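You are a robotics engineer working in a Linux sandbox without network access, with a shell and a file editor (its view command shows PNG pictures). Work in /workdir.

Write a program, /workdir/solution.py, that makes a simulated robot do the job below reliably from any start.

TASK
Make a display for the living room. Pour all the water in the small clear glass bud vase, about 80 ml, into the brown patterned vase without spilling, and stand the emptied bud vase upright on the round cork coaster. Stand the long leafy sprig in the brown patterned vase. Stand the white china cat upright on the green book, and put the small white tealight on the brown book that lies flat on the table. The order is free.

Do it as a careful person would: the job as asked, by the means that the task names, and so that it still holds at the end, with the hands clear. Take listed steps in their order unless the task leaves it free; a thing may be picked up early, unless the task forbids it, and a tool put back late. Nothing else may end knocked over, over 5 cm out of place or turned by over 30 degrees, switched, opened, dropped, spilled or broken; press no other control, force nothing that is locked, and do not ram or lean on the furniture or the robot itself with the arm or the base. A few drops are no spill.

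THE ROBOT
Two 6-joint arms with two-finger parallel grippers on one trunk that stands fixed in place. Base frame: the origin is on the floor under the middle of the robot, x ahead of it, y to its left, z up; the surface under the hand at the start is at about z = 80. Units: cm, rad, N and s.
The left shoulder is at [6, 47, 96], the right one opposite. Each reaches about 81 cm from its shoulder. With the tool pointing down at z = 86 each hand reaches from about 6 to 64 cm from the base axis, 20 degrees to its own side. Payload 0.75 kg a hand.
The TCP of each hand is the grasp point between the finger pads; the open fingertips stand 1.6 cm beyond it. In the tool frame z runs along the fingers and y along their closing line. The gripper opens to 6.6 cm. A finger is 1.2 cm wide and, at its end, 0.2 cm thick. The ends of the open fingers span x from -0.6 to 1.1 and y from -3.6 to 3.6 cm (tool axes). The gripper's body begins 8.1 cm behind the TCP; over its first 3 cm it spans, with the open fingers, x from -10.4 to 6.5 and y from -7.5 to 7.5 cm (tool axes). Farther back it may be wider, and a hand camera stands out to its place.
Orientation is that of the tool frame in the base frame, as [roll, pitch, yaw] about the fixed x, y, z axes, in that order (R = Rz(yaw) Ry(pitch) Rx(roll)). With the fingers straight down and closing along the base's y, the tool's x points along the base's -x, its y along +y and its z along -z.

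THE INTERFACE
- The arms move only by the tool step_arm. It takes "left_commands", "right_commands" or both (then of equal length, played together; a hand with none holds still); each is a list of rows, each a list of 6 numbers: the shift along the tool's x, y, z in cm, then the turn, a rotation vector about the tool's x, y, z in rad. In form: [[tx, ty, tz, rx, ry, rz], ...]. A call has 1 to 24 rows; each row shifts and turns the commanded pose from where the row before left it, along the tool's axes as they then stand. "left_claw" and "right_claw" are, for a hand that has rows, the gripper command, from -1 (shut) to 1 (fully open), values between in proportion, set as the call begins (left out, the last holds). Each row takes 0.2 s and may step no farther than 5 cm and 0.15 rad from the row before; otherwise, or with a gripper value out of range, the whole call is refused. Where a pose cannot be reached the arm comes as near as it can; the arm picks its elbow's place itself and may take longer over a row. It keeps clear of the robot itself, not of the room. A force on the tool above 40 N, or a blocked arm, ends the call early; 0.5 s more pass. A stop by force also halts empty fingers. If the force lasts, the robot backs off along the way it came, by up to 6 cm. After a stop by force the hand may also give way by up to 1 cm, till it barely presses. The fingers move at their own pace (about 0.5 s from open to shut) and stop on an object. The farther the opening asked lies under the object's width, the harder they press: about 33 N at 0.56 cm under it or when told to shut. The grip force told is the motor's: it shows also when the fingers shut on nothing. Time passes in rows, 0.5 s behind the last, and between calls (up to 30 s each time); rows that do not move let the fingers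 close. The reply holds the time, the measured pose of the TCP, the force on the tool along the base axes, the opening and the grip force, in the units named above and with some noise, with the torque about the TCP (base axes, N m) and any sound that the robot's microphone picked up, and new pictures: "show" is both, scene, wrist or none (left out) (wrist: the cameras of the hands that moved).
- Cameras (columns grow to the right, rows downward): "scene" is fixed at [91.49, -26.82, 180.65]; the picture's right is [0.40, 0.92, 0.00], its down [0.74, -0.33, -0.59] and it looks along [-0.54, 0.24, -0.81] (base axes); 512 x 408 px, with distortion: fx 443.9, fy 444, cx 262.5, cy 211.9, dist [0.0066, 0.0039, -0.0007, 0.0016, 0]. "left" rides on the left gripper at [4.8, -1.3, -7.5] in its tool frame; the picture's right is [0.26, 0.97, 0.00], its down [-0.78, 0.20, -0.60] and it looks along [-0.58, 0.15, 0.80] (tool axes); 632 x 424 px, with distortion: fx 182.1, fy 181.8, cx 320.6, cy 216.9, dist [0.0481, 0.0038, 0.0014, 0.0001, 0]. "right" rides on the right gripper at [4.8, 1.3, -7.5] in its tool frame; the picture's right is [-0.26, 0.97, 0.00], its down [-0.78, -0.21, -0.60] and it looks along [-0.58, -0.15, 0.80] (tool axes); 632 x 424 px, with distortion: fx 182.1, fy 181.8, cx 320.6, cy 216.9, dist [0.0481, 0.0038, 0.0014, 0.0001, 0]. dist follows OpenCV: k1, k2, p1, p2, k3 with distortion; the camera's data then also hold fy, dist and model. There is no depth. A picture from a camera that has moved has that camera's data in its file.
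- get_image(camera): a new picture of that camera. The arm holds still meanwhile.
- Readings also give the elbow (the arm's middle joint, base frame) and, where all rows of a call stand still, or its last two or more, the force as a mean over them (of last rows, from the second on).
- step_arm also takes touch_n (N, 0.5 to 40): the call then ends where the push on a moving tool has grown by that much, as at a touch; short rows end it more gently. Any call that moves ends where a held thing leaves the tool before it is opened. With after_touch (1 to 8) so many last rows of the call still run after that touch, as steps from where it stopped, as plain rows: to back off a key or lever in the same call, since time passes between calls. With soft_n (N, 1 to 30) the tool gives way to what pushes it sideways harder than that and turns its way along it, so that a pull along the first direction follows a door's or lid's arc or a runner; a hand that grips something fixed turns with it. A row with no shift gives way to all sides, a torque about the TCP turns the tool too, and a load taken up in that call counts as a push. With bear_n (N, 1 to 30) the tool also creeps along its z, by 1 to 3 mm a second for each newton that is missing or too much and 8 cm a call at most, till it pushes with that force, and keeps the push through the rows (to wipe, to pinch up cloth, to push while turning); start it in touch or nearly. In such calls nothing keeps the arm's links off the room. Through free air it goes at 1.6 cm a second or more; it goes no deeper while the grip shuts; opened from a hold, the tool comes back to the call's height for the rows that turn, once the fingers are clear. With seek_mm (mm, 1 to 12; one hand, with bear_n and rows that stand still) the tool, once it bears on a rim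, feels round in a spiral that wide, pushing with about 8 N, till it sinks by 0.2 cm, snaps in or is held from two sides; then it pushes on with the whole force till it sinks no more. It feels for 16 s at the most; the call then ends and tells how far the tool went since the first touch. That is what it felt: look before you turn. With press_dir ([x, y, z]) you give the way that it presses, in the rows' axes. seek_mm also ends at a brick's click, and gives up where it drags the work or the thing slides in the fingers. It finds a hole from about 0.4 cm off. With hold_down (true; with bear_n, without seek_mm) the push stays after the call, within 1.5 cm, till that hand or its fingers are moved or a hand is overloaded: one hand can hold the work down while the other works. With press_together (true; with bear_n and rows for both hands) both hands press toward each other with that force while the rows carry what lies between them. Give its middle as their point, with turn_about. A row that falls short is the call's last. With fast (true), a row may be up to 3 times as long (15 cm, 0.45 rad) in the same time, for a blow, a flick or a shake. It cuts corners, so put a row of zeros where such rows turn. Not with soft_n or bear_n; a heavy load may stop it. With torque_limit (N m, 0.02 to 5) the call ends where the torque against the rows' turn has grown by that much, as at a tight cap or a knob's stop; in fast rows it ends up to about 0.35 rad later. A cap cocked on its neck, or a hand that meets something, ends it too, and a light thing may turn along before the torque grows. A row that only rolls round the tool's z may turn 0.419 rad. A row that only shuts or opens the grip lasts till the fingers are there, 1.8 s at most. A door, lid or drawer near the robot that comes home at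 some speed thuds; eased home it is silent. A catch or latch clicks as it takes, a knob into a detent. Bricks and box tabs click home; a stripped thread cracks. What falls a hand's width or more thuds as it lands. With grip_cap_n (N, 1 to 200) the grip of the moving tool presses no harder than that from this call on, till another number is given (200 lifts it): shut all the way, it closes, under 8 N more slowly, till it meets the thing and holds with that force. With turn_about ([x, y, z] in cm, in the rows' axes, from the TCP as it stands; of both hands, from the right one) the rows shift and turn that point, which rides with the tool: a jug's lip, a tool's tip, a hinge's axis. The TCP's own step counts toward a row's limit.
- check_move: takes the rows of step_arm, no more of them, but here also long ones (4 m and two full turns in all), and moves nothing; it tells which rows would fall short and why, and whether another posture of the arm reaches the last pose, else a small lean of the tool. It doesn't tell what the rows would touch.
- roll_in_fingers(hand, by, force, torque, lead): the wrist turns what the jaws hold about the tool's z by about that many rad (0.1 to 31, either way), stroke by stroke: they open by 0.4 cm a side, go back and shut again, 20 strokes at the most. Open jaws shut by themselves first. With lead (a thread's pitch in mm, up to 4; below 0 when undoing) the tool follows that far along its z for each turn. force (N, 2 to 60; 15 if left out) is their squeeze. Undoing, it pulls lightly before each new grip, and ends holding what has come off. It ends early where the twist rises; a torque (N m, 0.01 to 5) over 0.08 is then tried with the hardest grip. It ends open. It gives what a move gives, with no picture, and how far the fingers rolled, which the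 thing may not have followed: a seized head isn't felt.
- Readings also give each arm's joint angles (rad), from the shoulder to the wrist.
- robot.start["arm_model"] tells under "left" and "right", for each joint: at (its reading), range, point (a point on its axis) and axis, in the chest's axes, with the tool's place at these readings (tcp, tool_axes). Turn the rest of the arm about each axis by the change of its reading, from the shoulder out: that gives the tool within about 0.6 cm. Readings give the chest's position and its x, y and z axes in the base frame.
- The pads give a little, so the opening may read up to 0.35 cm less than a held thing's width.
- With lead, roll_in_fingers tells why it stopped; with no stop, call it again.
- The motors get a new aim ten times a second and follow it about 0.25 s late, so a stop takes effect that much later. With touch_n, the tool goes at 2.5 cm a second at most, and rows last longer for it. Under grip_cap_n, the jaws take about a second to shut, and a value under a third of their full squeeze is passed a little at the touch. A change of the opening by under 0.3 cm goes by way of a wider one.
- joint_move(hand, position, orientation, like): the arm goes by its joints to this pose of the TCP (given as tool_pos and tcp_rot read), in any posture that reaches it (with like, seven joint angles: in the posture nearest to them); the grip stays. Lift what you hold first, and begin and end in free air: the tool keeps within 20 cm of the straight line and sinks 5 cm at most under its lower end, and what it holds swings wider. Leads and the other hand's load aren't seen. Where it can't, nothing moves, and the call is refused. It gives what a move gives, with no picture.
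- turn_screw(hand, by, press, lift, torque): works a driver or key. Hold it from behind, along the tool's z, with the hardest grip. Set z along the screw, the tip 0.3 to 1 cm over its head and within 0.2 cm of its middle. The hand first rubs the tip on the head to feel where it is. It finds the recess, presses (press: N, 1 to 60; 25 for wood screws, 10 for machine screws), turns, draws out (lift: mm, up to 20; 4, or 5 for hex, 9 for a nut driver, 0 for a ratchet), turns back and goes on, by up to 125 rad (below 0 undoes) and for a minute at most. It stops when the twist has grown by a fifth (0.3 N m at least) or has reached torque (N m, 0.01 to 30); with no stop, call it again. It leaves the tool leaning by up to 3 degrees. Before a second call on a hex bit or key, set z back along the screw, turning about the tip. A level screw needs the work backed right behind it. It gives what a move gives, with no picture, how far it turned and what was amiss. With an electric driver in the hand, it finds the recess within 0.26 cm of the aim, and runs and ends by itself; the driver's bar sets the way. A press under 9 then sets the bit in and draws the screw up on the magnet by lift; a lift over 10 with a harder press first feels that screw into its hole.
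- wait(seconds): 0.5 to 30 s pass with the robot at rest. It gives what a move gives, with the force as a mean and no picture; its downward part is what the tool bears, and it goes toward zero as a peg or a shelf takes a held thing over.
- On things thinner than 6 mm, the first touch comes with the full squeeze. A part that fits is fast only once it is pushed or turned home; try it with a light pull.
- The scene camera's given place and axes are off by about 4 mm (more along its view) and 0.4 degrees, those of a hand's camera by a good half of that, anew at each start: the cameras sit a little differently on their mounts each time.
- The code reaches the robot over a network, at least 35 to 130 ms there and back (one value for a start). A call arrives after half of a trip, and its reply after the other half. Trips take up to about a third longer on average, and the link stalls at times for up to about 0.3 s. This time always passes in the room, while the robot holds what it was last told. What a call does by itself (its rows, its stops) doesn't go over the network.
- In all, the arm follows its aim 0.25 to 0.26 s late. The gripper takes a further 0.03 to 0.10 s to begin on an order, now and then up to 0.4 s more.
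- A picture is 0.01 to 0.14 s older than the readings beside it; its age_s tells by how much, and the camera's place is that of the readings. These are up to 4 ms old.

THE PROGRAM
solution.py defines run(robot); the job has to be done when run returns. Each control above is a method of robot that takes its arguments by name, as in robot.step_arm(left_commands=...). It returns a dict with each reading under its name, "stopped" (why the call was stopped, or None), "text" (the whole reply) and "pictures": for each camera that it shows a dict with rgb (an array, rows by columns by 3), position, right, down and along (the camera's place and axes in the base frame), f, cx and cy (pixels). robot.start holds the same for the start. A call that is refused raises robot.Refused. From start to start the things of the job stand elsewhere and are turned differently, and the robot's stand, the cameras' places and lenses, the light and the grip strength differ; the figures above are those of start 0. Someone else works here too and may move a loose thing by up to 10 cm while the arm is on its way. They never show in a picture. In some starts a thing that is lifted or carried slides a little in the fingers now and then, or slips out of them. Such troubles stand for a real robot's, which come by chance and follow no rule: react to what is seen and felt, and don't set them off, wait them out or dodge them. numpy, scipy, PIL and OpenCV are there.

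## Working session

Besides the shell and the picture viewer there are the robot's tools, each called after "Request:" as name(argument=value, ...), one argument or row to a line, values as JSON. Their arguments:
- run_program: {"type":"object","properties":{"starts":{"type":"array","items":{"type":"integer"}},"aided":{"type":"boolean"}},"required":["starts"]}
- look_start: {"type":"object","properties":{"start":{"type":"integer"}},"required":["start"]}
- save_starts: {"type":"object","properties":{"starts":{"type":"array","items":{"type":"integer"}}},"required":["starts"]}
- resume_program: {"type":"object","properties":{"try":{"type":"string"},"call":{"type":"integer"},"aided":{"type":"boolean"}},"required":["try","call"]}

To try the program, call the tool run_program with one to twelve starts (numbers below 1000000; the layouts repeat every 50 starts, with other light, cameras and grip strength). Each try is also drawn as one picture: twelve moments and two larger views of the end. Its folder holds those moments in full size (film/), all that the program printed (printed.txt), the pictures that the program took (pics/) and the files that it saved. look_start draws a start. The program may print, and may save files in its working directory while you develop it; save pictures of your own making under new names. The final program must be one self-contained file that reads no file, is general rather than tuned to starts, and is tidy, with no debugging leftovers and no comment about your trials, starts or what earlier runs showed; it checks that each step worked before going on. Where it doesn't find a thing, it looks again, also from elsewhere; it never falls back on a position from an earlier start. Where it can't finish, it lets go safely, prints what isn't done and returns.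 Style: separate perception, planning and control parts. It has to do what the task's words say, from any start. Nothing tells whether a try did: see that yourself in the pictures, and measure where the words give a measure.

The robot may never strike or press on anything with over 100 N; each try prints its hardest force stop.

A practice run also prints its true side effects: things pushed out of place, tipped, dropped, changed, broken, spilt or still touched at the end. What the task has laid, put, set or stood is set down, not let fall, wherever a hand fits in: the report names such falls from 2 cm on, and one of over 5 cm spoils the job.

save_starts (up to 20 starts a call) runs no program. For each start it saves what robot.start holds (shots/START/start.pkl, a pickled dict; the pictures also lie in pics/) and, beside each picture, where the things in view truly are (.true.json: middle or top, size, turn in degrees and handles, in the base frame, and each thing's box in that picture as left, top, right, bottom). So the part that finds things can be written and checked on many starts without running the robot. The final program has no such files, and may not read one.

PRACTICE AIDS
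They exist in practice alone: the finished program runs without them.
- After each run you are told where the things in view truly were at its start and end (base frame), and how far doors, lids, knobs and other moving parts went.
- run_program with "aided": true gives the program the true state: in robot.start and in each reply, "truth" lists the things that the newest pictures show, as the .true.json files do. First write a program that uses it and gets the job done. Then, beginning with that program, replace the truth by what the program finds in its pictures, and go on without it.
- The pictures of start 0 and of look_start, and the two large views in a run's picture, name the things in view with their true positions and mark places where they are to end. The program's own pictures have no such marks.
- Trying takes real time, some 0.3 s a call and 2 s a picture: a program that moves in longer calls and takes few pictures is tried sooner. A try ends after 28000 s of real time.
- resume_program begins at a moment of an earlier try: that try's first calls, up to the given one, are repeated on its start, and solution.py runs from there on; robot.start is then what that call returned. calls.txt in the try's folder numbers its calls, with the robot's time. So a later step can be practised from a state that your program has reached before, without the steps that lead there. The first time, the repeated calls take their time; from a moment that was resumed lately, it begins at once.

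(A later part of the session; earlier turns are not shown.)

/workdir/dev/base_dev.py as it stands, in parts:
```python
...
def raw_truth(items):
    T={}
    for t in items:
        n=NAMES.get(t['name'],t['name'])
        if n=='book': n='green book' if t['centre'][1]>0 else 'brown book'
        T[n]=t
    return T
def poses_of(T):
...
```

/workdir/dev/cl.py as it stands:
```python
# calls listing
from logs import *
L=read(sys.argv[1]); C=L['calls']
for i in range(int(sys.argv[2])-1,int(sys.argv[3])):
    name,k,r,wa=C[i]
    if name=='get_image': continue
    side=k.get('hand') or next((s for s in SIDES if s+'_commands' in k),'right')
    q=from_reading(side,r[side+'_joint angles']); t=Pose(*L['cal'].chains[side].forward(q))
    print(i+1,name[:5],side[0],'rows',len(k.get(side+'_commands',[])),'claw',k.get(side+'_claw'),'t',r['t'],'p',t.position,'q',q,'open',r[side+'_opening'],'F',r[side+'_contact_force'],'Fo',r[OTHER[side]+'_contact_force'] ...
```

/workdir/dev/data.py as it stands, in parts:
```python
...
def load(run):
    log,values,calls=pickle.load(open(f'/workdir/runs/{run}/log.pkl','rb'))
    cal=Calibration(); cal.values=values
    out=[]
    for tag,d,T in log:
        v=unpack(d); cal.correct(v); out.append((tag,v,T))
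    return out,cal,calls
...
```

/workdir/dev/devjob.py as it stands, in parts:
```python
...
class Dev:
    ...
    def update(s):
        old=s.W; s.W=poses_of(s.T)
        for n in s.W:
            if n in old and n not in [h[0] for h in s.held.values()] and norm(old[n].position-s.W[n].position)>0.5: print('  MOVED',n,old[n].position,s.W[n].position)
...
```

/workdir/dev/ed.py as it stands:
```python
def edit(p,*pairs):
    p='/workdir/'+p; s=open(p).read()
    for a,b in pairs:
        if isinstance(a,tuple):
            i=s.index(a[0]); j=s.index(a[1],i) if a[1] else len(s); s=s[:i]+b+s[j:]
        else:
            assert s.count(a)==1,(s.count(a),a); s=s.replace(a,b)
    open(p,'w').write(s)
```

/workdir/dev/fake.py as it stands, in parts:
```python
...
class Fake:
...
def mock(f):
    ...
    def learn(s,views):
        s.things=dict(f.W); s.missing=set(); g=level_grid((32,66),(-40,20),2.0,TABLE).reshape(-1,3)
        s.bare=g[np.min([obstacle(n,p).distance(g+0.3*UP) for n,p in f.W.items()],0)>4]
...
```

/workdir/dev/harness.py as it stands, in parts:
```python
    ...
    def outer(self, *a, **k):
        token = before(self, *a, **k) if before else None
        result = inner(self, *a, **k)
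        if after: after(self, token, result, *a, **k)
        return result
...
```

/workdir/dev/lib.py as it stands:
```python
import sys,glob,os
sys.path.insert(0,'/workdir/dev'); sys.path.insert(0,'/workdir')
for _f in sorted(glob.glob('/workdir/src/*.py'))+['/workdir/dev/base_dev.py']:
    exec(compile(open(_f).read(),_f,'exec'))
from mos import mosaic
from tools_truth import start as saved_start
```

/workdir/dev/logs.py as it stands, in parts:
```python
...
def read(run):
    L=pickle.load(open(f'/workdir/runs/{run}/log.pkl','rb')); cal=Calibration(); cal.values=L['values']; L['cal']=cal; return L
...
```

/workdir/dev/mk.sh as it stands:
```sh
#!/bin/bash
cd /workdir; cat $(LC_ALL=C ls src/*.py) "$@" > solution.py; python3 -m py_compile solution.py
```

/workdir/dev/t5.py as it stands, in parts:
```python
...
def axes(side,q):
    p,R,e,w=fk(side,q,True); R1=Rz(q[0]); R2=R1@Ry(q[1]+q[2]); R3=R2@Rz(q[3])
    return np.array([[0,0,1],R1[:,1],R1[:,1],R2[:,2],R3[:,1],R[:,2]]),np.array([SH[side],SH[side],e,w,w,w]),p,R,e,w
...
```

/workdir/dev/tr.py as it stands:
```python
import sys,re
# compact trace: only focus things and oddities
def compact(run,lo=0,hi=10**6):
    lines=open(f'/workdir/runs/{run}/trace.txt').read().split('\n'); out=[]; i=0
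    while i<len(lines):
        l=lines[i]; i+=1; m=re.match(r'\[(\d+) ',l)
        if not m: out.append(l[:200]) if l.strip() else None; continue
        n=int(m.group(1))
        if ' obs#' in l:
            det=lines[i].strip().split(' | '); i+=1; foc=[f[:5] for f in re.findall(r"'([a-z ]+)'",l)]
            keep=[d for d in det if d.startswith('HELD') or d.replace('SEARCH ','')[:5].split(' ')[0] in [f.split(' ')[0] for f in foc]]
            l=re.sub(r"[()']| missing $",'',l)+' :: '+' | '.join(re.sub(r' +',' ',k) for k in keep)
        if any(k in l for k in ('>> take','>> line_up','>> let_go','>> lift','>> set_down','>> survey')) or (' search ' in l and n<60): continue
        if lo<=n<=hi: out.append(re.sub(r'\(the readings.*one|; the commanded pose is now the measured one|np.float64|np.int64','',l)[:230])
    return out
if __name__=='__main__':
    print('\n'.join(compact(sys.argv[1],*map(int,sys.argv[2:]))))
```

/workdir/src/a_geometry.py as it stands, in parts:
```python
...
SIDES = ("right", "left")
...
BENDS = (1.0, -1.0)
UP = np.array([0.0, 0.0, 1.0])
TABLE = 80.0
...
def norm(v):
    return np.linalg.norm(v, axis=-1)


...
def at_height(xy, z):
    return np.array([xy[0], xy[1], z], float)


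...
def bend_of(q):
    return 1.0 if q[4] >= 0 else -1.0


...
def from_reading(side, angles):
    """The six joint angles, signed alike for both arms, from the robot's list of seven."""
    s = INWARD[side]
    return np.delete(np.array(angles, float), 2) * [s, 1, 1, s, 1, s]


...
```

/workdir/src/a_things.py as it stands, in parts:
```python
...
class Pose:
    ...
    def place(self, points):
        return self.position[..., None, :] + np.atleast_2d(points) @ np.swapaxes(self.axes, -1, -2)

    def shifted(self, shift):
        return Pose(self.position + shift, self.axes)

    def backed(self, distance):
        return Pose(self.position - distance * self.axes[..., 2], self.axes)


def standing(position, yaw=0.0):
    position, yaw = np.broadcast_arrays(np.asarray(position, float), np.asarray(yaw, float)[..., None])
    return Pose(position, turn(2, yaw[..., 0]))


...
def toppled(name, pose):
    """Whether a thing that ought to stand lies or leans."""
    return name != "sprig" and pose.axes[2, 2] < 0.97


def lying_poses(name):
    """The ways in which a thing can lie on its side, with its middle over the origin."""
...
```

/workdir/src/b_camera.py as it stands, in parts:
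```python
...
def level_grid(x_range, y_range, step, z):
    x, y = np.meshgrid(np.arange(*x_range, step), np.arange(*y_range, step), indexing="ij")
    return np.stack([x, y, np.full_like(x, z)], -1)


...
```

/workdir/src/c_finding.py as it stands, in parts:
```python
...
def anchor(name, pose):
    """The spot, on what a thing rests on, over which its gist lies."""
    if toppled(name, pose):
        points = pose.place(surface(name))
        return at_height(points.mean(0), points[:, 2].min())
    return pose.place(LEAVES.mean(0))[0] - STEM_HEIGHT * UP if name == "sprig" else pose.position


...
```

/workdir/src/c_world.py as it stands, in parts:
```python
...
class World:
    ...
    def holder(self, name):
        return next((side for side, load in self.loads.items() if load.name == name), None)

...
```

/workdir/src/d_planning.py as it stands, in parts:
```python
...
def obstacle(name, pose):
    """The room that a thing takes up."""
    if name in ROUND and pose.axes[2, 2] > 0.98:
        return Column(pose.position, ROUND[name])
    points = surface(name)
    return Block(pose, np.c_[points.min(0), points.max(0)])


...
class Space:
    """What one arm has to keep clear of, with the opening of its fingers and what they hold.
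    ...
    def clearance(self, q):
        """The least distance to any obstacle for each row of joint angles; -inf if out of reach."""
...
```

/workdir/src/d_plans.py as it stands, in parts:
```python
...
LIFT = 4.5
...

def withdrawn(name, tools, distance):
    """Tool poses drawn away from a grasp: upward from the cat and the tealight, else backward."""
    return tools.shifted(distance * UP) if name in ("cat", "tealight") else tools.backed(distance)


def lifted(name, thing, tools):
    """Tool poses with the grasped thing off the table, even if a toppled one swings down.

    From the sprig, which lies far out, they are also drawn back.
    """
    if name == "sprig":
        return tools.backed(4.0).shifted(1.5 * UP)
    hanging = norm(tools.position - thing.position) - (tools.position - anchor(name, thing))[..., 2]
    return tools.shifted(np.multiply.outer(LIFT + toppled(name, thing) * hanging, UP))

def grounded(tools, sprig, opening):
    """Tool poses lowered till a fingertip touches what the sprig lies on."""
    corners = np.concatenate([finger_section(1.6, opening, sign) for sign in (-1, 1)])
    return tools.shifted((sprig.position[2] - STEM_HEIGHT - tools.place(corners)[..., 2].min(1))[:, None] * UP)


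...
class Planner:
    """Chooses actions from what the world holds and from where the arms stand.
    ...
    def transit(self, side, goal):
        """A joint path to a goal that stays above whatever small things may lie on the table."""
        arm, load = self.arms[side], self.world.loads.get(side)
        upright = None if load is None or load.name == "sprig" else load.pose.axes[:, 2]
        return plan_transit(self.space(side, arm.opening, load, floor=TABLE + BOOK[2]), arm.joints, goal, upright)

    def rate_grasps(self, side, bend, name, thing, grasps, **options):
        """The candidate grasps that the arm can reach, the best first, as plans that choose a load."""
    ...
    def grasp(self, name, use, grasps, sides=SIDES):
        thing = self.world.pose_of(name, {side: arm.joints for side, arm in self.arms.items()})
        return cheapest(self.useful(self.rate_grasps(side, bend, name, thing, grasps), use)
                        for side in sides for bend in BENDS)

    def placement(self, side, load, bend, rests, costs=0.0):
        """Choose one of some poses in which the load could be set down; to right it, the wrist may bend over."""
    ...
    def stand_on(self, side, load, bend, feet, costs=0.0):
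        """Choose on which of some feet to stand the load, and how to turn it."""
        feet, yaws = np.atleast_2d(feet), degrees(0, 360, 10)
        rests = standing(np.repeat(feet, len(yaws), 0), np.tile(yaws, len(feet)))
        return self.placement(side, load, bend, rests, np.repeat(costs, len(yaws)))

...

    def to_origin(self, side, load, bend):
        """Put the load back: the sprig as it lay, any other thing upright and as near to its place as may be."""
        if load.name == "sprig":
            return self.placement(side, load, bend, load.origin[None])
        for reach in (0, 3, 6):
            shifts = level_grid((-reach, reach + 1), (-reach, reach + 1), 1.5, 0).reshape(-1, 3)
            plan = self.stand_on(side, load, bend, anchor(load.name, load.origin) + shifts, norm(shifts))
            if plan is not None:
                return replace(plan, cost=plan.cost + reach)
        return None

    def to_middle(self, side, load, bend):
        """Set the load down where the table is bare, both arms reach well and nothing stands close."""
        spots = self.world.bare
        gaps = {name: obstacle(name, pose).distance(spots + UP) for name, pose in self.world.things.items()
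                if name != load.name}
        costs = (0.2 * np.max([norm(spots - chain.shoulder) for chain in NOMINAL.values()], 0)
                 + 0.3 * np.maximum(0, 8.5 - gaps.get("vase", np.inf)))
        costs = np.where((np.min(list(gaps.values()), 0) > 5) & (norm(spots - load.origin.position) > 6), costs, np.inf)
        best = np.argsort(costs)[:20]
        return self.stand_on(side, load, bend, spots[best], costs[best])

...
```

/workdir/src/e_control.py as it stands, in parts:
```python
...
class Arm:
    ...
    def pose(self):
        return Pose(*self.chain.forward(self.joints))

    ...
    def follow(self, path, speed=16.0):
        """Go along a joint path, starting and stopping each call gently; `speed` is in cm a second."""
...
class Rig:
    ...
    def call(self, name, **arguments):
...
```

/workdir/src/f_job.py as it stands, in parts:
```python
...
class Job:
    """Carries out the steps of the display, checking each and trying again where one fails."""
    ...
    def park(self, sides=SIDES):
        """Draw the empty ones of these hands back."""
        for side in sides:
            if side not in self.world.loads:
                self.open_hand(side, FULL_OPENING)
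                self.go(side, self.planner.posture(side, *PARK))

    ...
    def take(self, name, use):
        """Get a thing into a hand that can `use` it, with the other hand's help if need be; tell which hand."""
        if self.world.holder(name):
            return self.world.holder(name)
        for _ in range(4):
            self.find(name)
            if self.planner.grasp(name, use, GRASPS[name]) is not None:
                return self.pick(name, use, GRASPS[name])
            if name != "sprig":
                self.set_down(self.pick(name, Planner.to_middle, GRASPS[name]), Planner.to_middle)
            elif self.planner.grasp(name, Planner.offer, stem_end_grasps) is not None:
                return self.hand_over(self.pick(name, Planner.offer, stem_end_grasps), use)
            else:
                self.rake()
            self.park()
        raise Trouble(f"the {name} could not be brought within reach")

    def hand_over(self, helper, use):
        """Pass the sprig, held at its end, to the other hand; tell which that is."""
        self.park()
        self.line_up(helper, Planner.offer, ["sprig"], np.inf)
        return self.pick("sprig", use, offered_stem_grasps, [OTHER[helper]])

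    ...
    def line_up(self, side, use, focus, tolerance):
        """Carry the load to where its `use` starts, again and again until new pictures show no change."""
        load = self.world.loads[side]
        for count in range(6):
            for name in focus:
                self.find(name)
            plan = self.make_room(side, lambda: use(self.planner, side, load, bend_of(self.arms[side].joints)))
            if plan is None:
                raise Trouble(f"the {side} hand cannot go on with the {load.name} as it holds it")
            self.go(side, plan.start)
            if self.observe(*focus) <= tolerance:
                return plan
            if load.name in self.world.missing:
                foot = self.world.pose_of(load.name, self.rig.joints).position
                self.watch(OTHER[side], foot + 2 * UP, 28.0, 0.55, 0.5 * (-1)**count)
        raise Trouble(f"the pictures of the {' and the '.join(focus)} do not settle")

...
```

```bash
cd /workdir && cat > /tmp/diag.py <<'E'


def run(robot):
    job = Job(robot); rig = job.rig; T = {}
    def snap(tag):
        for cam in ('scene', 'left'):
            r = rig.call('get_image', camera=cam); T.update(raw_truth(r['truth']))
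        v = T['vase']; a = job.arms['right']
        print(tag, 't', r['t'], 'vase', v['centre'], 'tilt', v.get('tilt'), 'hand', a.pose.position, 'F', rig.readings['right_contact_force'])
    snap('start')
    W = poses_of(T); W['vase'] = standing([45.9, -10.0, 80]); job.world.things = W; job.world.missing = set()
    plan = job.planner.grasp('tealight', Planner.to_goal, tealight_grasps, ['right'])
    path = job.planner.transit('right', plan.start); a = job.arms['right']
    for part in np.array_split(np.arange(len(path)), 8):
        a.follow(path[max(0, part[0] - 1):part[-1] + 1], 22)
        snap('part')
        v = T['vase']; print('   clearance to the vase as it truly stands', Space(a.chain, {'v': obstacle('vase', standing(at_height(v['centre'], 80)))}, 6.0).clearance(a.joints))
E
dev/mk.sh dev/base_dev.py /tmp/diag.py
```

```text
(no output)
```

Request:
resume_program(
  try="025_start45",
  call=89,
  aided=true,
)

```text
start 45: the program crashed; ended at 215 s after 2 calls; force stops 0; side effects: none; picture: runs/026_start45/film.png
truly, at the start (base frame, cm): bud vase middle [48.6, -30.5, 87.5], turned 84.0 degrees; brown patterned vase middle [45.9, -10.0, 89.5], turned -56.0 degrees; coaster middle [33.6, -24.0, 80.3], turned 174.0 degrees; bay sprig middle [60.1, -11.0, 80.5], turned 0.0 degrees; white china cat middle [31.8, 1.7, 85.1], turned -22.0 degrees; book middle [33.5, 25.2, 81.2], turned -180.0 degrees; tealight middle [34.0, -8.8, 80.8], turned 110.0 degrees; book middle [33.5, -46.8, 81.2], turned -180.0 degrees
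truly, at the end (base frame, cm): bud vase middle [48.6, -30.5, 87.5], turned 84.0 degrees; brown patterned vase middle [45.9, -10.0, 89.5], turned -56.0 degrees; coaster middle [33.6, -24.0, 80.3], turned 174.0 degrees; bay sprig middle [60.1, -11.0, 80.5], turned 0.0 degrees; white china cat middle [33.7, 25.2, 87.5], turned -42.0 degrees; book middle [33.5, 25.2, 81.2], turned -178.0 degrees; tealight middle [34.0, -8.8, 80.8], turned 110.0 degrees; book middle [33.5, -46.8, 81.2], turned -180.0 degrees
truly, parts that move: water mister trigger turns from 0 (shut) to 20 (open) degrees: -0 at the start, -0 to -0 on the way, -0 at the end; third table drawer slides from 0 (shut) to 340 (open) mm: 0 at the start, 0 to 0 on the way, 0 at the end; second table drawer slides from 0 (shut) to 340 (open) mm: 0 at the start, 0 to 0 on the way, 0 at the end; radio tuning knob turns from 0 (shut) to 270 (open) degrees: 0 at the start, 0 to 0 on the way, 0 at the end; radio volume knob turns from 0 (shut) to 270 (open) degrees: 0 at the start, 0 to 0 on the way, 0 at the end
Traceback (most recent call last):
  File "solution.py", line 2456, in run
    snap('start')
    ~~~~^^^^^^^^^
  File "solution.py", line 2455, in snap
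    print(tag, 't', r['t'], 'vase', v['centre'], 'tilt', v.get('tilt'), 'hand', a.pose.position, 'F', rig.readings['right_contact_force'])
                    ~^^^^^
KeyError: 't'
```

```bash
cd /workdir && sed -i "s/r\['t'\]/rig.readings['t']/" /tmp/diag.py && dev/mk.sh dev/base_dev.py /tmp/diag.py
```

```text
(no output)
```

Request:
resume_program(
  try="025_start45",
  call=89,
  aided=true,
)

```text
start 45: the program ran to its end; ended at 230 s after 27 calls; force stops 0; side effects: carved vase tipped; picture: runs/027_start45/film.png
truly, at the start (base frame, cm): bud vase middle [48.6, -30.5, 87.5], turned 84.0 degrees; brown patterned vase middle [45.9, -10.0, 89.5], turned -56.0 degrees; coaster middle [33.6, -24.0, 80.3], turned 174.0 degrees; bay sprig middle [60.1, -11.0, 80.5], turned 0.0 degrees; white china cat middle [31.8, 1.7, 85.1], turned -22.0 degrees; book middle [33.5, 25.2, 81.2], turned -180.0 degrees; tealight middle [34.0, -8.8, 80.8], turned 110.0 degrees; book middle [33.5, -46.8, 81.2], turned -180.0 degrees
truly, at the end (base frame, cm): bud vase middle [48.6, -30.5, 87.5], turned 84.0 degrees; brown patterned vase middle [46.1, -10.8, 84.9], turned -5.0 degrees; coaster middle [33.6, -24.0, 80.3], turned 174.0 degrees; bay sprig middle [60.1, -11.0, 80.5], turned 0.0 degrees; white china cat middle [33.7, 25.2, 87.5], turned -42.0 degrees; book middle [33.5, 25.2, 81.2], turned -178.0 degrees; tealight middle [34.0, -8.8, 80.8], turned 110.0 degrees; book middle [33.5, -46.8, 81.2], turned -180.0 degrees; third table drawer middle [48.5, -22.0, 68.6], slid to 0.0 (shut 0.0, open 34.0); pencil middle [70.0, -15.0, 80.4], turned -78.0 degrees; steel nail middle [74.3, -1.1, 80.6], turned -155.0 degrees; sponge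 middle [60.0, -41.0, 81.6]; nail dish middle [74.0, 2.0, 80.8], turned -90.0 degrees; steel nail middle [73.6, 2.9, 80.6], turned 62.0 degrees; steel nail middle [73.4, 4.7, 80.6], turned 68.0 degrees; steel nail middle [76.4, -1.2, 80.6], turned 172.0 degrees
truly, parts that move: third table drawer slides from 0 (shut) to 340 (open) mm: 0 at the start, 0 to 0 on the way, 0 at the end; second table drawer slides from 0 (shut) to 340 (open) mm: 0 at the start, 0 to 0 on the way, 0 at the end
start t 214.2 vase [45.9, -10.0, 89.5] tilt 0 hand [ 21.87 -36.13 120.37] F [-0.5, 1.4, -8.4]
part t 217.1 vase [45.9, -10.0, 89.5] tilt 0 hand [ 25.22 -34.14 118.96] F [-4.0, -4.8, -6.1]
   clearance to the vase as it truly stands [33.83]
part t 218.7 vase [45.9, -10.0, 89.5] tilt 0 hand [ 29.11 -30.79 116.23] F [-6.3, -4.8, -6.2]
   clearance to the vase as it truly stands [27.68]
part t 220.5 vase [45.9, -10.0, 89.5] tilt 0 hand [ 32.17 -26.96 112.83] F [-5.1, -4.7, -3.6]
   clearance to the vase as it truly stands [21.17]
part t 222.2 vase [45.9, -10.0, 89.5] tilt 0 hand [ 34.28 -23.01 108.5 ] F [-8.6, -8.0, -5.1]
   clearance to the vase as it truly stands [14.57]
part t 223.9 vase [45.9, -10.0, 89.5] tilt 0 hand [ 35.71 -19.12 103.53] F [-7.9, -8.6, -4.7]
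   clearance to the vase as it truly stands [8.44]
part t 226.0 vase [46.1, -10.6, 85.0] tilt 86 hand [ 35.87 -14.91  97.9 ] F [-8.1, -9.9, -1.3]
   clearance to the vase as it truly stands [5.22]
part t 228.1 vase [46.1, -10.8, 84.9] tilt 85 hand [ 34.94 -11.29  91.75] F [-4.9, -6.7, 1.1]
   clearance to the vase as it truly stands [3.34]
part t 229.8 vase [46.1, -10.8, 84.9] tilt 85 hand [33.43 -8.91 86.9 ] F [-6.0, -10.6, 1.7]
   clearance to the vase as it truly stands [3.19]
```

```bash
cd /workdir/dev && export OMP_NUM_THREADS=1 OPENBLAS_NUM_THREADS=1 && cat > lv.py <<'E'
from fake import *
def lying_vase(mid,mouth_heading):
    p=standing(at_height(mid,80),mouth_heading)*lying_poses('vase')[0]; return p
def setup45():
    f=Fake(0); mock(f); job=Job(f); job.world.learn(None); job.park()
    job.world.things={'bud vase':standing([48.6,-30.5,80]),'coaster':standing([33.6,-24,80]),'sprig':job.world.things['sprig'],'green book':standing([33.5,25.2,80]),'brown book':standing([33.5,-46.8,80]),
      'cat':standing([33.7,25.2,82.4],np.radians(-42)),'tealight':standing([33.6,-46.6,82.4])}
    s=job.world.things['sprig']; job.world.things['sprig']=s.shifted(np.array([60.1,-11,0])-s.place(18*UP)[0]*[1,1,0])
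    return f,job
if __name__=='__main__':
    f,job=setup45(); print(lying_poses('vase')[0].axes[:,2])
    for h in range(0,360,15):
        job.world.things['vase']=v=lying_vase([46.1,-10.8],np.radians(h+5))
        n={s[0]+str(int(b)):len(job.planner.rate_grasps(s,b,'vase',v,rim_grasps)) for s in SIDES for b in BENDS}
        p=job.planner.grasp('vase',Planner.to_origin,rim_grasps)
        print(h+5,n,None if p is None else (p.side,round(p.cost,2)))
E
python3 lv.py
```

```text
[1.   0.   0.03]
5 {'r1': 0, 'r-1': 0, 'l1': 0, 'l-1': 0} None
20 {'r1': 0, 'r-1': 0, 'l1': 0, 'l-1': 0} None
35 {'r1': 0, 'r-1': 0, 'l1': 0, 'l-1': 0} None
50 {'r1': 0, 'r-1': 0, 'l1': 0, 'l-1': 0} None
65 {'r1': 0, 'r-1': 0, 'l1': 0, 'l-1': 0} None
80 {'r1': 0, 'r-1': 0, 'l1': 14, 'l-1': 14} ('left', np.float64(6.68))
95 {'r1': 0, 'r-1': 0, 'l1': 11, 'l-1': 11} ('left', np.float64(9.99))
110 {'r1': 0, 'r-1': 0, 'l1': 4, 'l-1': 4} ('left', np.float64(6.83))
125 {'r1': 0, 'r-1': 0, 'l1': 2, 'l-1': 6} ('left', np.float64(11.37))
140 {'r1': 8, 'r-1': 6, 'l1': 7, 'l-1': 9} ('right', np.float64(1.24))
155 {'r1': 14, 'r-1': 9, 'l1': 14, 'l-1': 14} ('right', np.float64(0.88))
170 {'r1': 11, 'r-1': 11, 'l1': 11, 'l-1': 11} ('right', np.float64(0.92))
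185 {'r1': 9, 'r-1': 9, 'l1': 0, 'l-1': 0} ('right', np.float64(0.99))
200 {'r1': 11, 'r-1': 13, 'l1': 0, 'l-1': 0} ('right', np.float64(1.12))
215 {'r1': 3, 'r-1': 6, 'l1': 0, 'l-1': 0} ('right', np.float64(1.27))
230 {'r1': 3, 'r-1': 6, 'l1': 0, 'l-1': 0} ('right', np.float64(1.23))
245 {'r1': 9, 'r-1': 9, 'l1': 0, 'l-1': 0} ('right', np.float64(1.12))
260 {'r1': 0, 'r-1': 0, 'l1': 0, 'l-1': 0} None
275 {'r1': 0, 'r-1': 0, 'l1': 0, 'l-1': 0} None
290 {'r1': 0, 'r-1': 0, 'l1': 0, 'l-1': 0} None
305 {'r1': 4, 'r-1': 4, 'l1': 0, 'l-1': 0} ('right', np.float64(1.39))
320 {'r1': 0, 'r-1': 0, 'l1': 0, 'l-1': 0} None
335 {'r1': 0, 'r-1': 0, 'l1': 0, 'l-1': 0} None
350 {'r1': 0, 'r-1': 0, 'l1': 0, 'l-1': 0} None
```

View /workdir/runs/025_start39/film.png

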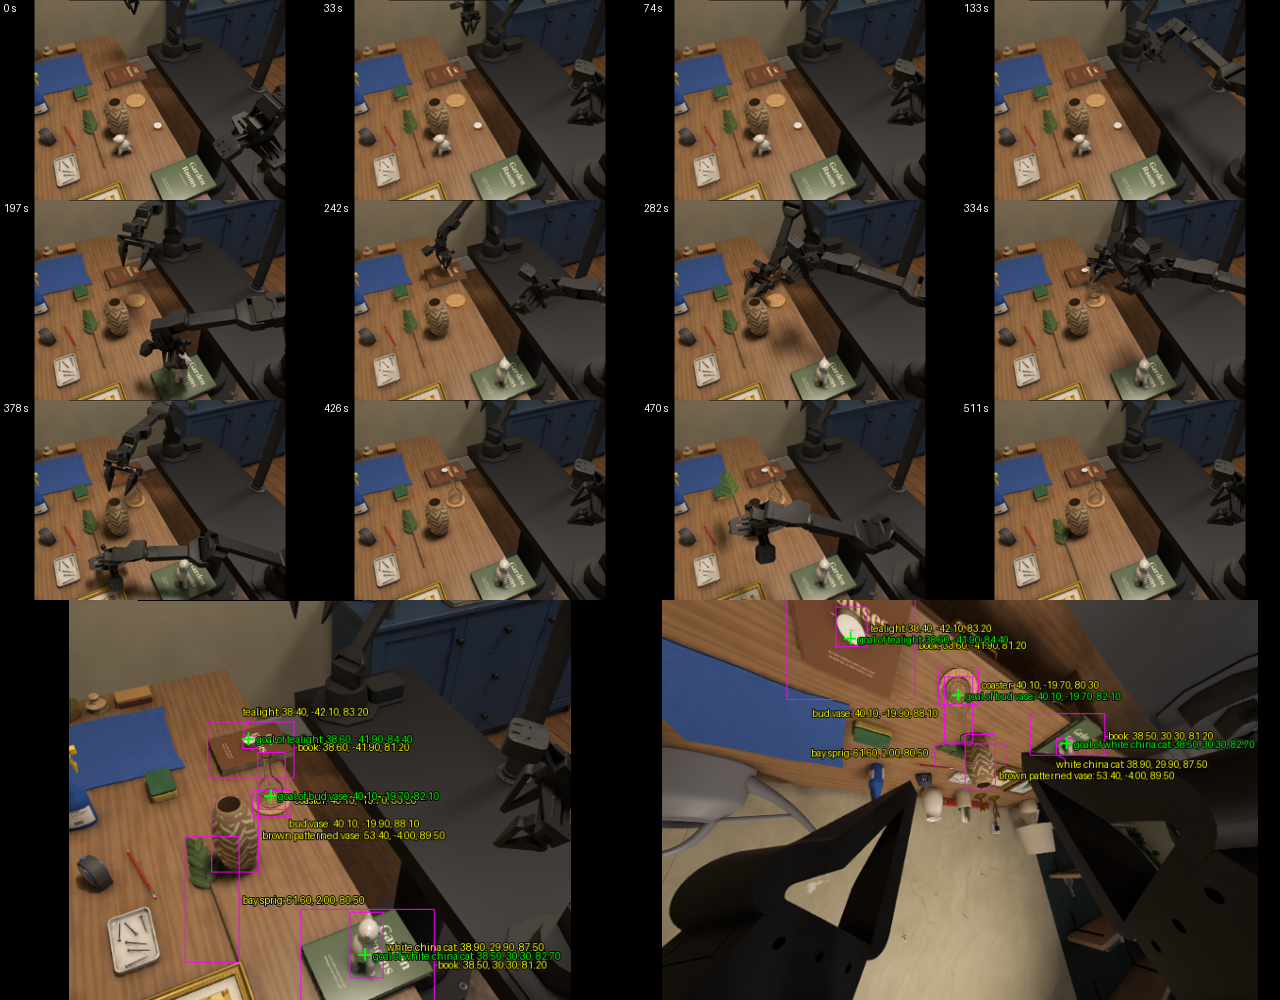

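```bash
cd /workdir/runs/025_start39 && sed -n 170,273p calls.txt | awk '{printf "%s:%s:%s ", $1,$2,substr($4,1,5)}'; echo; ls pics | grep png | sort -n | tail -40 | tr '\n' ' '
```

```text
170:340.8:step_ 171:343.4:step_ 172:345.0:step_ 173:347.4:step_ 174:347.4:get_i 175:347.5:get_i 176:347.6:get_i 177:350.6:step_ 178:356.0:step_ 179:357.4:step_ 180:360.0:step_ 181:365.4:step_ 182:367.7:step_ 183:372.5:step_ 184:375.7:step_ 185:375.8:get_i 186:375.8:get_i 187:375.9:get_i 188:377.8:step_ 189:377.9:get_i 190:378.0:get_i 191:378.1:get_i 192:380.1:step_ 193:382.1:step_ 194:383.5:step_ 195:384.3:joint 196:385.7:step_ 197:386.5:joint 198:388.1:step_ 199:388.9:joint 200:389.7:joint 201:392.4:step_ 202:395.6:step_ 203:395.6:get_i 204:395.7:get_i 205:395.8:get_i 206:398.0:step_ 207:398.9:step_ 208:399.8:step_ 209:400.6:joint 210:401.3:step_ 211:401.4:get_i 212:401.5:get_i 213:401.6:get_i 214:403.5:step_ 215:405.1:step_ 216:406.7:step_ 217:409.6:step_ 218:409.7:get_i 219:409.8:get_i 220:409.9:get_i 221:412.8:step_ 222:413.6:joint 223:417.8:step_ 224:419.4:step_ 225:424.8:step_ 226:426.1:step_ 227:426.2:get_i 228:426.3:get_i 229:426.3:get_i 230:432.0:step_ 231:434.2:step_ 232:439.0:step_ 233:442.2:step_ 234:442.3:get_i 235:442.3:get_i 236:442.4:get_i 237:444.5:step_ 238:445.3:step_ 239:446.1:step_ 240:446.1:get_i 241:446.2:get_i 242:446.3:get_i 243:448.4:step_ 244:450.4:step_ 245:451.7:step_ 246:452.5:joint 247:453.9:step_ 248:454.7:joint 249:456.3:step_ 250:457.1:joint 251:457.9:joint 252:460.5:step_ 253:461.3:joint 254:465.4:step_ 255:467.6:step_ 256:469.8:step_ 257:472.0:step_ 258:474.2:step_ 259:476.5:step_ 260:478.7:step_ 261:480.9:step_ 262:483.3:step_ 263:483.4:get_i 264:483.5:get_i 265:483.6:get_i 266:488.7:step_ 267:493.4:step_ 268:498.2:step_ 269:499.6:step_ 270:501.2:step_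 271:503.9:step_ 272:505.5:step_ 273:510.9:step_ 
175_left.png 183_scene.png 184_right.png 185_left.png 188_scene.png 189_right.png 190_left.png 194_scene.png 195_right.png 196_left.png 201_scene.png 202_right.png 203_left.png 213_scene.png 214_right.png 215_left.png 217_scene.png 218_right.png 219_left.png 231_scene.png 232_right.png 233_left.png 239_scene.png 240_right.png 241_left.png 246_scene.png 247_right.png 248_left.png 255_scene.png 256_right.png 257_left.png 262_scene.png 263_right.png 264_left.png 268_scene.png 269_right.png 270_left.png 292_scene.png 293_right.png 294_left.png 
```

```bash
cd /workdir && dev/mk.sh dev/harness.py
```

```text
(no output)
```

Request:
run_program(
  starts=[39,45],
  aided=true,
)

```text
start 39: the program ran to its end; ended at 463 s after 249 calls; force stops 0; side effects: none; picture: runs/028_start39/film.png
truly, at the start (base frame, cm): bud vase middle [53.2, -17.9, 87.5], turned -52.0 degrees; brown patterned vase middle [53.4, -4.0, 89.5], turned -160.0 degrees; coaster middle [40.1, -19.7, 80.3], turned 90.0 degrees; bay sprig middle [65.1, -6.0, 80.5], turned 0.0 degrees; white china cat middle [55.2, 7.1, 85.1], turned 1.0 degrees; book middle [38.5, 30.3, 81.2], turned -180.0 degrees; tealight middle [36.6, 1.1, 80.8], turned -65.0 degrees; book middle [38.5, -41.7, 81.2], turned -180.0 degrees
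truly, at the end (base frame, cm): bud vase middle [40.1, -20.0, 88.1], turned -41.0 degrees; brown patterned vase middle [53.4, -4.0, 89.5], turned -160.0 degrees; coaster middle [40.2, -19.7, 80.3], turned 90.0 degrees; bay sprig middle [53.0, -5.7, 98.2], turned 98.0 degrees; white china cat middle [38.8, 30.1, 87.5], turned -122.0 degrees; book middle [38.5, 30.2, 81.2], turned -177.0 degrees; tealight middle [38.3, -41.9, 83.2], turned -115.0 degrees; book middle [38.5, -41.8, 81.2], turned -180.0 degrees
truly, parts that move: water mister trigger turns from 0 (shut) to 20 (open) degrees: -0 at the start, -0 to -0 on the way, -0 at the end; third table drawer slides from 0 (shut) to 340 (open) mm: 0 at the start, 0 to 0 on the way, 0 at the end; radio tuning knob turns from 0 (shut) to 270 (open) degrees: 0 at the start, 0 to 0 on the way, 0 at the end; radio volume knob turns from 0 (shut) to 270 (open) degrees: 0 at the start, 0 to 0 on the way, 0 at the end

start 45: the program ran to its end; ended at 444 s after 226 calls; force stops 0; side effects: none; picture: runs/028_start45/film.png
truly, at the start (base frame, cm): bud vase middle [48.6, -30.5, 87.5], turned 84.0 degrees; brown patterned vase middle [45.9, -10.0, 89.5], turned -56.0 degrees; coaster middle [33.6, -24.0, 80.3], turned 174.0 degrees; bay sprig middle [60.1, -11.0, 80.5], turned 0.0 degrees; white china cat middle [31.8, 1.7, 85.1], turned -22.0 degrees; book middle [33.5, 25.2, 81.2], turned -180.0 degrees; tealight middle [34.0, -8.8, 80.8], turned 110.0 degrees; book middle [33.5, -46.8, 81.2], turned -180.0 degrees
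truly, at the end (base frame, cm): bud vase middle [33.5, -24.2, 88.1], turned 108.0 degrees; brown patterned vase middle [45.9, -10.0, 89.5], turned -56.0 degrees; coaster middle [33.7, -24.0, 80.3], turned 174.0 degrees; bay sprig middle [45.7, -8.1, 98.1], turned 122.0 degrees; white china cat middle [33.7, 25.4, 87.5], turned -40.0 degrees; book middle [33.5, 25.2, 81.2], turned -180.0 degrees; tealight middle [33.6, -46.8, 83.2], turned 49.0 degrees; book middle [33.5, -46.8, 81.2], turned 180.0 degrees
truly, parts that move: water mister trigger turns from 0 (shut) to 20 (open) degrees: -0 at the start, -0 to -0 on the way, -0 at the end; third table drawer slides from 0 (shut) to 340 (open) mm: 0 at the start, 0 to 0 on the way, 0 at the end; radio tuning knob turns from 0 (shut) to 270 (open) degrees: 0 at the start, 0 to 0 on the way, 0 at the end; radio volume knob turns from 0 (shut) to 270 (open) degrees: 0 at the start, 0 to 0 on the way, 0 at the end; second table drawer slides from 0 (shut) to 340 (open) mm: 0 at the start, 0 to 0 on the way, 0 at the end
```

```bash
cd /workdir/dev && export OMP_NUM_THREADS=1 OPENBLAS_NUM_THREADS=1 && cd .. && python3 dev/tr.py 028_start39 175 250 | grep -v "^  " | cut -c1-150 | head -40; cd dev; python3 cl.py 028_start39 180 205 | cut -c1-200
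```

```text
[177 352s] >> plant
[177 352s] >> pick sprig offer stem_end_grasps
[184 368s] obs#18 sprig, shift 0.08 :: sprig 0.55/0.9/0.1
[190 372s] obs#19 sprig, shift 0.04 :: sprig 0.55/0.8/0.0
[192 376s] reach_for True opening 0.44 q [-0.45  1.12  0.66 -0.53  0.86 -1.69]
[199 391s] obs#20 sprig, shift 0.41 :: HELD sprig 0.48/1.1/0.4 d=[ 0.02 -0.27 0.3 ] r=[-0.2 0.11 -0. ]
[199 391s] >> pick sprig insertion offered_stem_grasps ['right']
[199 391s] no watch left
[204 397s] obs#21 sprig, shift 0.36 :: HELD sprig 0.47/1.0/0.4 d=[ 0.04 -0.15 0.02] r=[-0.8 -0.21 -0. ]
[210 400s] obs#22 sprig, shift 0.26 :: HELD sprig 0.48/0.9/0.3 d=[ 0.06 -0.07 -0.17] r=[0.15 0.04 0. ]
[212 405s] reach_for True opening 0.38 q [ 0.71  0.28  1.23 -0.11  1.27 -0.84]
[222 424s] obs#23 sprig, vase shift 0.53 :: HELD sprig 0.43/1.2/0.5 d=[ 0.18 0.49 -0.08] r=[ 1.5 -0. 0. ] | vase 0.67/1.6/0.1
[222 424s] >> insert right ((0.22624619784388855), (0.0))
[227 429s] obs#24 sprig, shift 0.14 :: HELD sprig 0.38/0.9/0.1 d=[0.09 0.04 0.04] r=[-0.16 -0.16 0. ]
[227 429s] stem in vase True [-0.08 -0.03  3.04]
[231 432s] obs#25 sprig, shift 0.40 :: HELD sprig 0.34/0.7/0.4 d=[-0.22 -0.33 0. ] r=[-0.83 0.16 0. ]
[231 432s] stem in vase True [0.15 0.16 8.7 ]
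[239 453s] >> review
[242 453s] obs#26  shift 0.00 :: 
[249 463s] leaves 0.63
[249 463s] >> finish
[249 463s] cpu 60
180 step_ l rows 24 claw None t 365.5 p [ 59.83  15.66 109.32] q [-0.41  0.51  0.94 -0.5   0.98 -1.29] open 1.99 F [-15.7, 7.6, -6.7] Fo [-8.5, -8.8, -2.0]   
181 step_ l rows 10 claw None t 368.1 p [63.42 13.11 85.23] q [-0.42  0.96  0.84 -0.56  0.84 -1.63] open 1.99 F [5.3, -1.7, 5.6] Fo [-7.0, -8.9, -2.1]   
185 step_ l rows 5 claw None t 370.3 p [63.58 11.9  82.32] q [-0.44  1.06  0.75 -0.54  0.85 -1.66] open 1.99 F [-30.4, 13.7, 2.9] Fo [-7.0, -7.8, -0.5]   
186 step_ l rows 1 claw None t 371.0 p [63.89 11.72 83.11] q [-0.44  1.06  0.73 -0.54  0.86 -1.67] open 1.99 F [-22.5, 11.0, -1.8] Fo [-6.8, -7.6, -1.0]   
187 step_ l rows 1 claw None t 371.9 p [63.85 11.67 82.39] q [-0.45  1.07  0.73 -0.54  0.85 -1.67] open 1.99 F [8.2, -3.0, 5.5] Fo [-6.4, -6.4, -2.0]   
191 step_ l rows 6 claw None t 374.2 p [64.33 11.32 81.61] q [-0.45  1.11  0.67 -0.53  0.86 -1.68] open 1.99 F [-31.7, 18.3, 10.7] Fo [-5.8, -6.2, -0.4]   
192 step_ l rows 6 claw -1.0 t 376.2 p [64.27 11.12 81.33] q [-0.45  1.12  0.66 -0.53  0.86 -1.69] open 0.44 F [-3.7, 3.6, 7.3] Fo [-5.4, -5.0, -0.6]   
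193 step_ l rows 10 claw None t 378.8 p [63.4  13.29 86.22] q [-0.42  0.95  0.84 -0.55  0.87 -1.65] open 0.5 F [31.8, -14.8, -3.6] Fo [-5.3, -5.3, 0.0]   
194 step_ r rows 18 claw None t 382.9 p [ 21.98 -36.19 120.07] q [ 0.35 -0.81  1.84  0.24  1.53 -0.37] open 6.56 F [4.8, 4.8, 9.4] Fo [9.2, -5.7, -4.7]   
195 step_ l rows 17 claw None t 387.1 p [ 58.55   6.46 112.6 ] q [-0.6   0.59  0.75 -0.33  0.85 -1.87] open 0.5 F [7.1, -3.7, -2.8] Fo [4.8, 3.9, 6.9]   
196 step_ l rows 17 claw None t 391.1 p [ 45.5    0.59 107.  ] q [-0.89  0.36  1.27  0.01  0.61 -2.22] open 0.5 F [17.0, -18.0, 5.9] Fo [4.8, -1.0, 4.7]   
200 step_ r rows 4 claw 0.21212121212121215 t 394.1 p [ 21.8  -36.28 119.9 ] q [ 0.35 -0.81  1.85  0.24  1.53 -0.37] open 3.95 F [4.5, -0.5, 3.0] Fo [12.6, -14.0, 3.7]   
201 step_ r rows 10 claw None t 396.7 p [ 44.67 -15.77 110.34] q [ 0.71  0.24  1.17 -0.09  1.36 -0.86] open 3.95 F [-13.6, -11.5, -9.5] Fo [9.0, -9.7, 0.5]   
205 step_ r rows 5 claw None t 399.0 p [ 45.47 -15.17 107.98] q [ 0.71  0.27  1.2  -0.11  1.3  -0.85] open 3.95 F [2.8, 1.8, 7.0] Fo [7.6, -8.3, 0.6]   
```

```bash
cd /workdir/dev && export OMP_NUM_THREADS=1 OPENBLAS_NUM_THREADS=1 && cat > fs.py <<'E'
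from logs import *
import glob,re,collections
rows=collections.defaultdict(list); n=0
for r in sorted(glob.glob('/workdir/runs/0*')):
    run=os.path.basename(r)
    if run[:3]<sys.argv[1] or not os.path.exists(r+'/log.pkl'): continue
    L=read(run); n+=1
    marks=[(int(re.match(r'\[(\d+)',t).group(1)),' '.join(t.split('>> ')[1].split()[:3])) for t in L['trace'] if '>> ' in t]
    best={}
    for i,(name,k,rep,wa) in enumerate(L['calls']):
        if name!='step_arm': continue
        side=next(s for s in SIDES if s+'_commands' in k); F=norm(np.array(rep[side+'_contact_force'])); q=from_reading(side,rep[side+'_joint angles'])
        stop=bool(rep['stopped']) and 'force' in rep['stopped']
        ph=[m for c,m in marks if c<=i]; 
        big=[m for m in ph if m.split()[0] in ('survey','pick','rake','tip','insert','review','recover','move','plant','pour')]
        ph=(' '.join(big[-1].split()[:2]) if big and big[-1].startswith('pick') else big[-1].split()[0] if big else '')+'/'+(ph[-1].split()[0] if ph else '')
        if F>30 or stop: rows[ph].append((run[:3]+run[9:],round(q[2],2),'STOP' if stop else int(F)))
print(n,'runs')
for ph,v in rows.items(): print(ph,len(v),'runs',len({x[0] for x in v}),'stops',[(a,float(b)) for a,b,c in v if c=='STOP'],'q2 range',min(x[1] for x in v),max(x[1] for x in v))
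E
python3 fs.py 015
```

```text
51 runs
pick sprig/pick 42 runs 28 stops [('0151', 0.82), ('01518', 0.74), ('01586', 0.83), ('02310', 0.92)] q2 range 0.65 0.92
pick sprig/lift 21 runs 21 stops [] q2 range 0.79 0.95
survey/survey 24 runs 21 stops [('02487', 0.56)] q2 range 0.47 0.87
pick sprig/line_up 6 runs 5 stops [('02370', 0.6)] q2 range 0.49 0.9
rake/rake 6 runs 6 stops [] q2 range 0.76 0.81
pick cat/pick 3 runs 3 stops [] q2 range 0.67 0.77
pick cat/line_up 1 runs 1 stops [('01733', 0.75)] q2 range 0.75 0.75
pick vase/pick 1 runs 1 stops [] q2 range 0.82 0.82
tip/tip 3 runs 1 stops [('02373', 0.72), ('02373', 0.73), ('02373', 0.74)] q2 range 0.72 0.74
pick tealight/line_up 1 runs 1 stops [] q2 range 2.52 2.52
```

```bash
cd /workdir/dev && export OMP_NUM_THREADS=1 OPENBLAS_NUM_THREADS=1 && python3 - <<'E'
from ed import edit
edit('src/d_plans.py',
(("def withdrawn(","def grounded("),'''def withdrawn(name, tools, distance):
    """Tool poses drawn away from a grasp: upward from the cat, the tealight and the lying sprig, else backward."""
    upward = name in ("cat", "tealight") or (name == "sprig" and tools.position[..., 2].max() < TABLE + 8)
    return tools.shifted(distance * UP) if upward else tools.backed(distance)


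def lifted(name, thing, tools):
    """Tool poses with the grasped thing off the table, even if a toppled one swings down."""
    hanging = norm(tools.position - thing.position) - (tools.position - anchor(name, thing))[..., 2]
    return tools.shifted(np.multiply.outer(LIFT + toppled(name, thing) * hanging, UP))


'''),
("for side in sides for bend in BENDS)","for side in sides if side not in self.world.loads for bend in BENDS)"),
(("    def to_origin(","    def to_middle("),'''    def to_origin(self, side, load, bend):
        """Put the load back as near to its place as may be: the sprig as it lay, any other thing upright."""
        for reach in (0, 3, 6):
            shifts = level_grid((-reach, reach + 1), (-reach, reach + 1), 1.5, 0).reshape(-1, 3)
            if load.name == "sprig":
                plan = self.placement(side, load, bend, standing(shifts) * load.origin, norm(shifts))
            else:
                plan = self.stand_on(side, load, bend, anchor(load.name, load.origin) + shifts, norm(shifts))
            if plan is not None:
                return replace(plan, cost=plan.cost + reach)
        return None

'''))
edit('src/f_job.py',
('''        if self.world.holder(name):
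            return self.world.holder(name)
        for _ in range(4):
''','''        side = self.world.holder(name)
        if side is not None:
            return side if name != "sprig" or self.plan(side, use) is not None else self.hand_over(side, use)
        for _ in range(4):
'''),
("lambda: use(self.planner, side, load, bend_of(self.arms[side].joints)))","lambda: self.plan(side, use))"),
('''    def hand_over(self''','''    def plan(self, side, use):
        return use(self.planner, side, self.world.loads[side], bend_of(self.arms[side].joints))

    def hand_over(self'''))
E
cat cov.py | head -40; (python3 fake.py 0 2 9 10 14 24 > /tmp/a1.txt 2>&1 &  python3 fake.py 7 19 20 25 32 35 > /tmp/b1.txt 2>&1; wait); cat /tmp/a1.txt /tmp/b1.txt | cut -c1-150
```

```text
# can a dropped sprig be taken? runs plant() on the stand-in from random lying poses
from fake import *
import io, contextlib
src=open('fuzz.py').read(); exec(src[src.index("WIDTH['vase']"):src.index('for seed in range')])
for seed in range(int(sys.argv[1]),int(sys.argv[2])):
    f=Fuzz(seed%38,seed); f.slip=0; f.blind=0; f.never=None; f.move=None; rng=f.rng; W=f.W
    for n,g in GOALS.items(): W[n]=standing(W[g].position+(BOOK[2] if g in BOOKS else 0.6)*UP,0.3)
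    home=W['sprig'].place(18*UP)[0]
    while True:
        c=home+rng.uniform(0,1)*(W['vase'].position-home)+rng.normal(size=3)*7; c[2]=TABLE; b=-np.pi/2+rng.normal()*1.2
        p=standing(c,b+np.pi/2)*Pose(np.array([0,18,STEM_HEIGHT]),turn(0,np.pi/2)); pts=p.place(surface('sprig'))
        if pts[:,0].min()>24 and pts[:,0].max()<74 and all(obstacle(n,o).distance(pts).min()>0.3 for n,o in W.items() if n!='sprig'): break
    W['sprig']=p; mock2(f); job=Job(f); job.world.learn([]); job.poured=True; job.park(); buf=io.StringIO(); acts=[]
    Job.pick=lambda s,n,u,*a_: (lambda r:(acts.append(r[0].upper()+'*'*(u.__name__=='offer')),r)[1])(PICK(s,n,u,*a_))
    R=Job.rake; Job.rake=lambda s:(acts.append('rake'),R(s))
    with contextlib.redirect_stdout(buf): job.work()
    v=W['vase'].position
    print(seed,'OK ' if not job.undone() else 'BAD','end',p.position[:2].round(0),'grip',p.place(UNDER_LEAVES*UP)[0,:2].round(0),'head %.0f'%np.degrees(b),'vase',v[:2].round(0),'gap %.1f'%obstacle('vase',W['vase']).distance(p.place(np.linspace(0,19,20)[:,None]*UP)+5*UP).min(),acts[:6],sorted({l[9:50] for l in buf.getvalue().split('\n') if l}),flush=True)
0 calls 121 pics 94 t 350 cpu 18 low (1.32, 'sprig') off [0.0, 0.0, 0.0, 0.0] cL tR bR sR []
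2 calls 132 pics 103 t 375 cpu 23 low (1.9, 'vase') off [0.0, 0.0, 0.0, 0.0] cL tR bR sL* sR []
9 calls 119 pics 94 t 341 cpu 19 low (0.95, 'sprig') off [0.0, 0.0, 0.0, 0.0] cL tR bR sR []
10 calls 131 pics 103 t 373 cpu 22 low (1.9, 'vase') off [0.0, 0.0, 0.0, 0.0] cL tR bR sL* sR []
14 calls 120 pics 94 t 341 cpu 19 low (0.95, 'sprig') off [0.0, 0.0, 0.0, 0.0] cL tR bR sR []
24 calls 116 pics 94 t 334 cpu 20 low (0.33, 'sprig') off [0.0, 0.0, 0.0, 0.0] cL tR bR sR []
7 calls 133 pics 103 t 377 cpu 21 low (1.9, 'vase') off [0.0, 0.0, 0.0, 0.0] cL tR bR sL* sR []
19 calls 132 pics 103 t 375 cpu 22 low (1.9, 'vase') off [0.0, 0.0, 0.0, 0.0] cL tR bR sL* sR []
20 calls 132 pics 103 t 378 cpu 21 low (1.9, 'vase') off [0.0, 0.0, 0.0, 0.0] cL tR bR sL* sR []
25 calls 121 pics 94 t 345 cpu 18 low (0.59, 'vase') off [0.0, 0.0, 0.0, 0.0] cL tR bR sR []
32 calls 120 pics 94 t 344 cpu 19 low (0.45, 'sprig') off [0.0, 0.0, 0.0, 0.0] cL tR bR sR []
35 calls 121 pics 94 t 349 cpu 19 low (1.9, 'vase') off [0.0, 0.0, 0.0, 0.0] cL tR bR sR []
```

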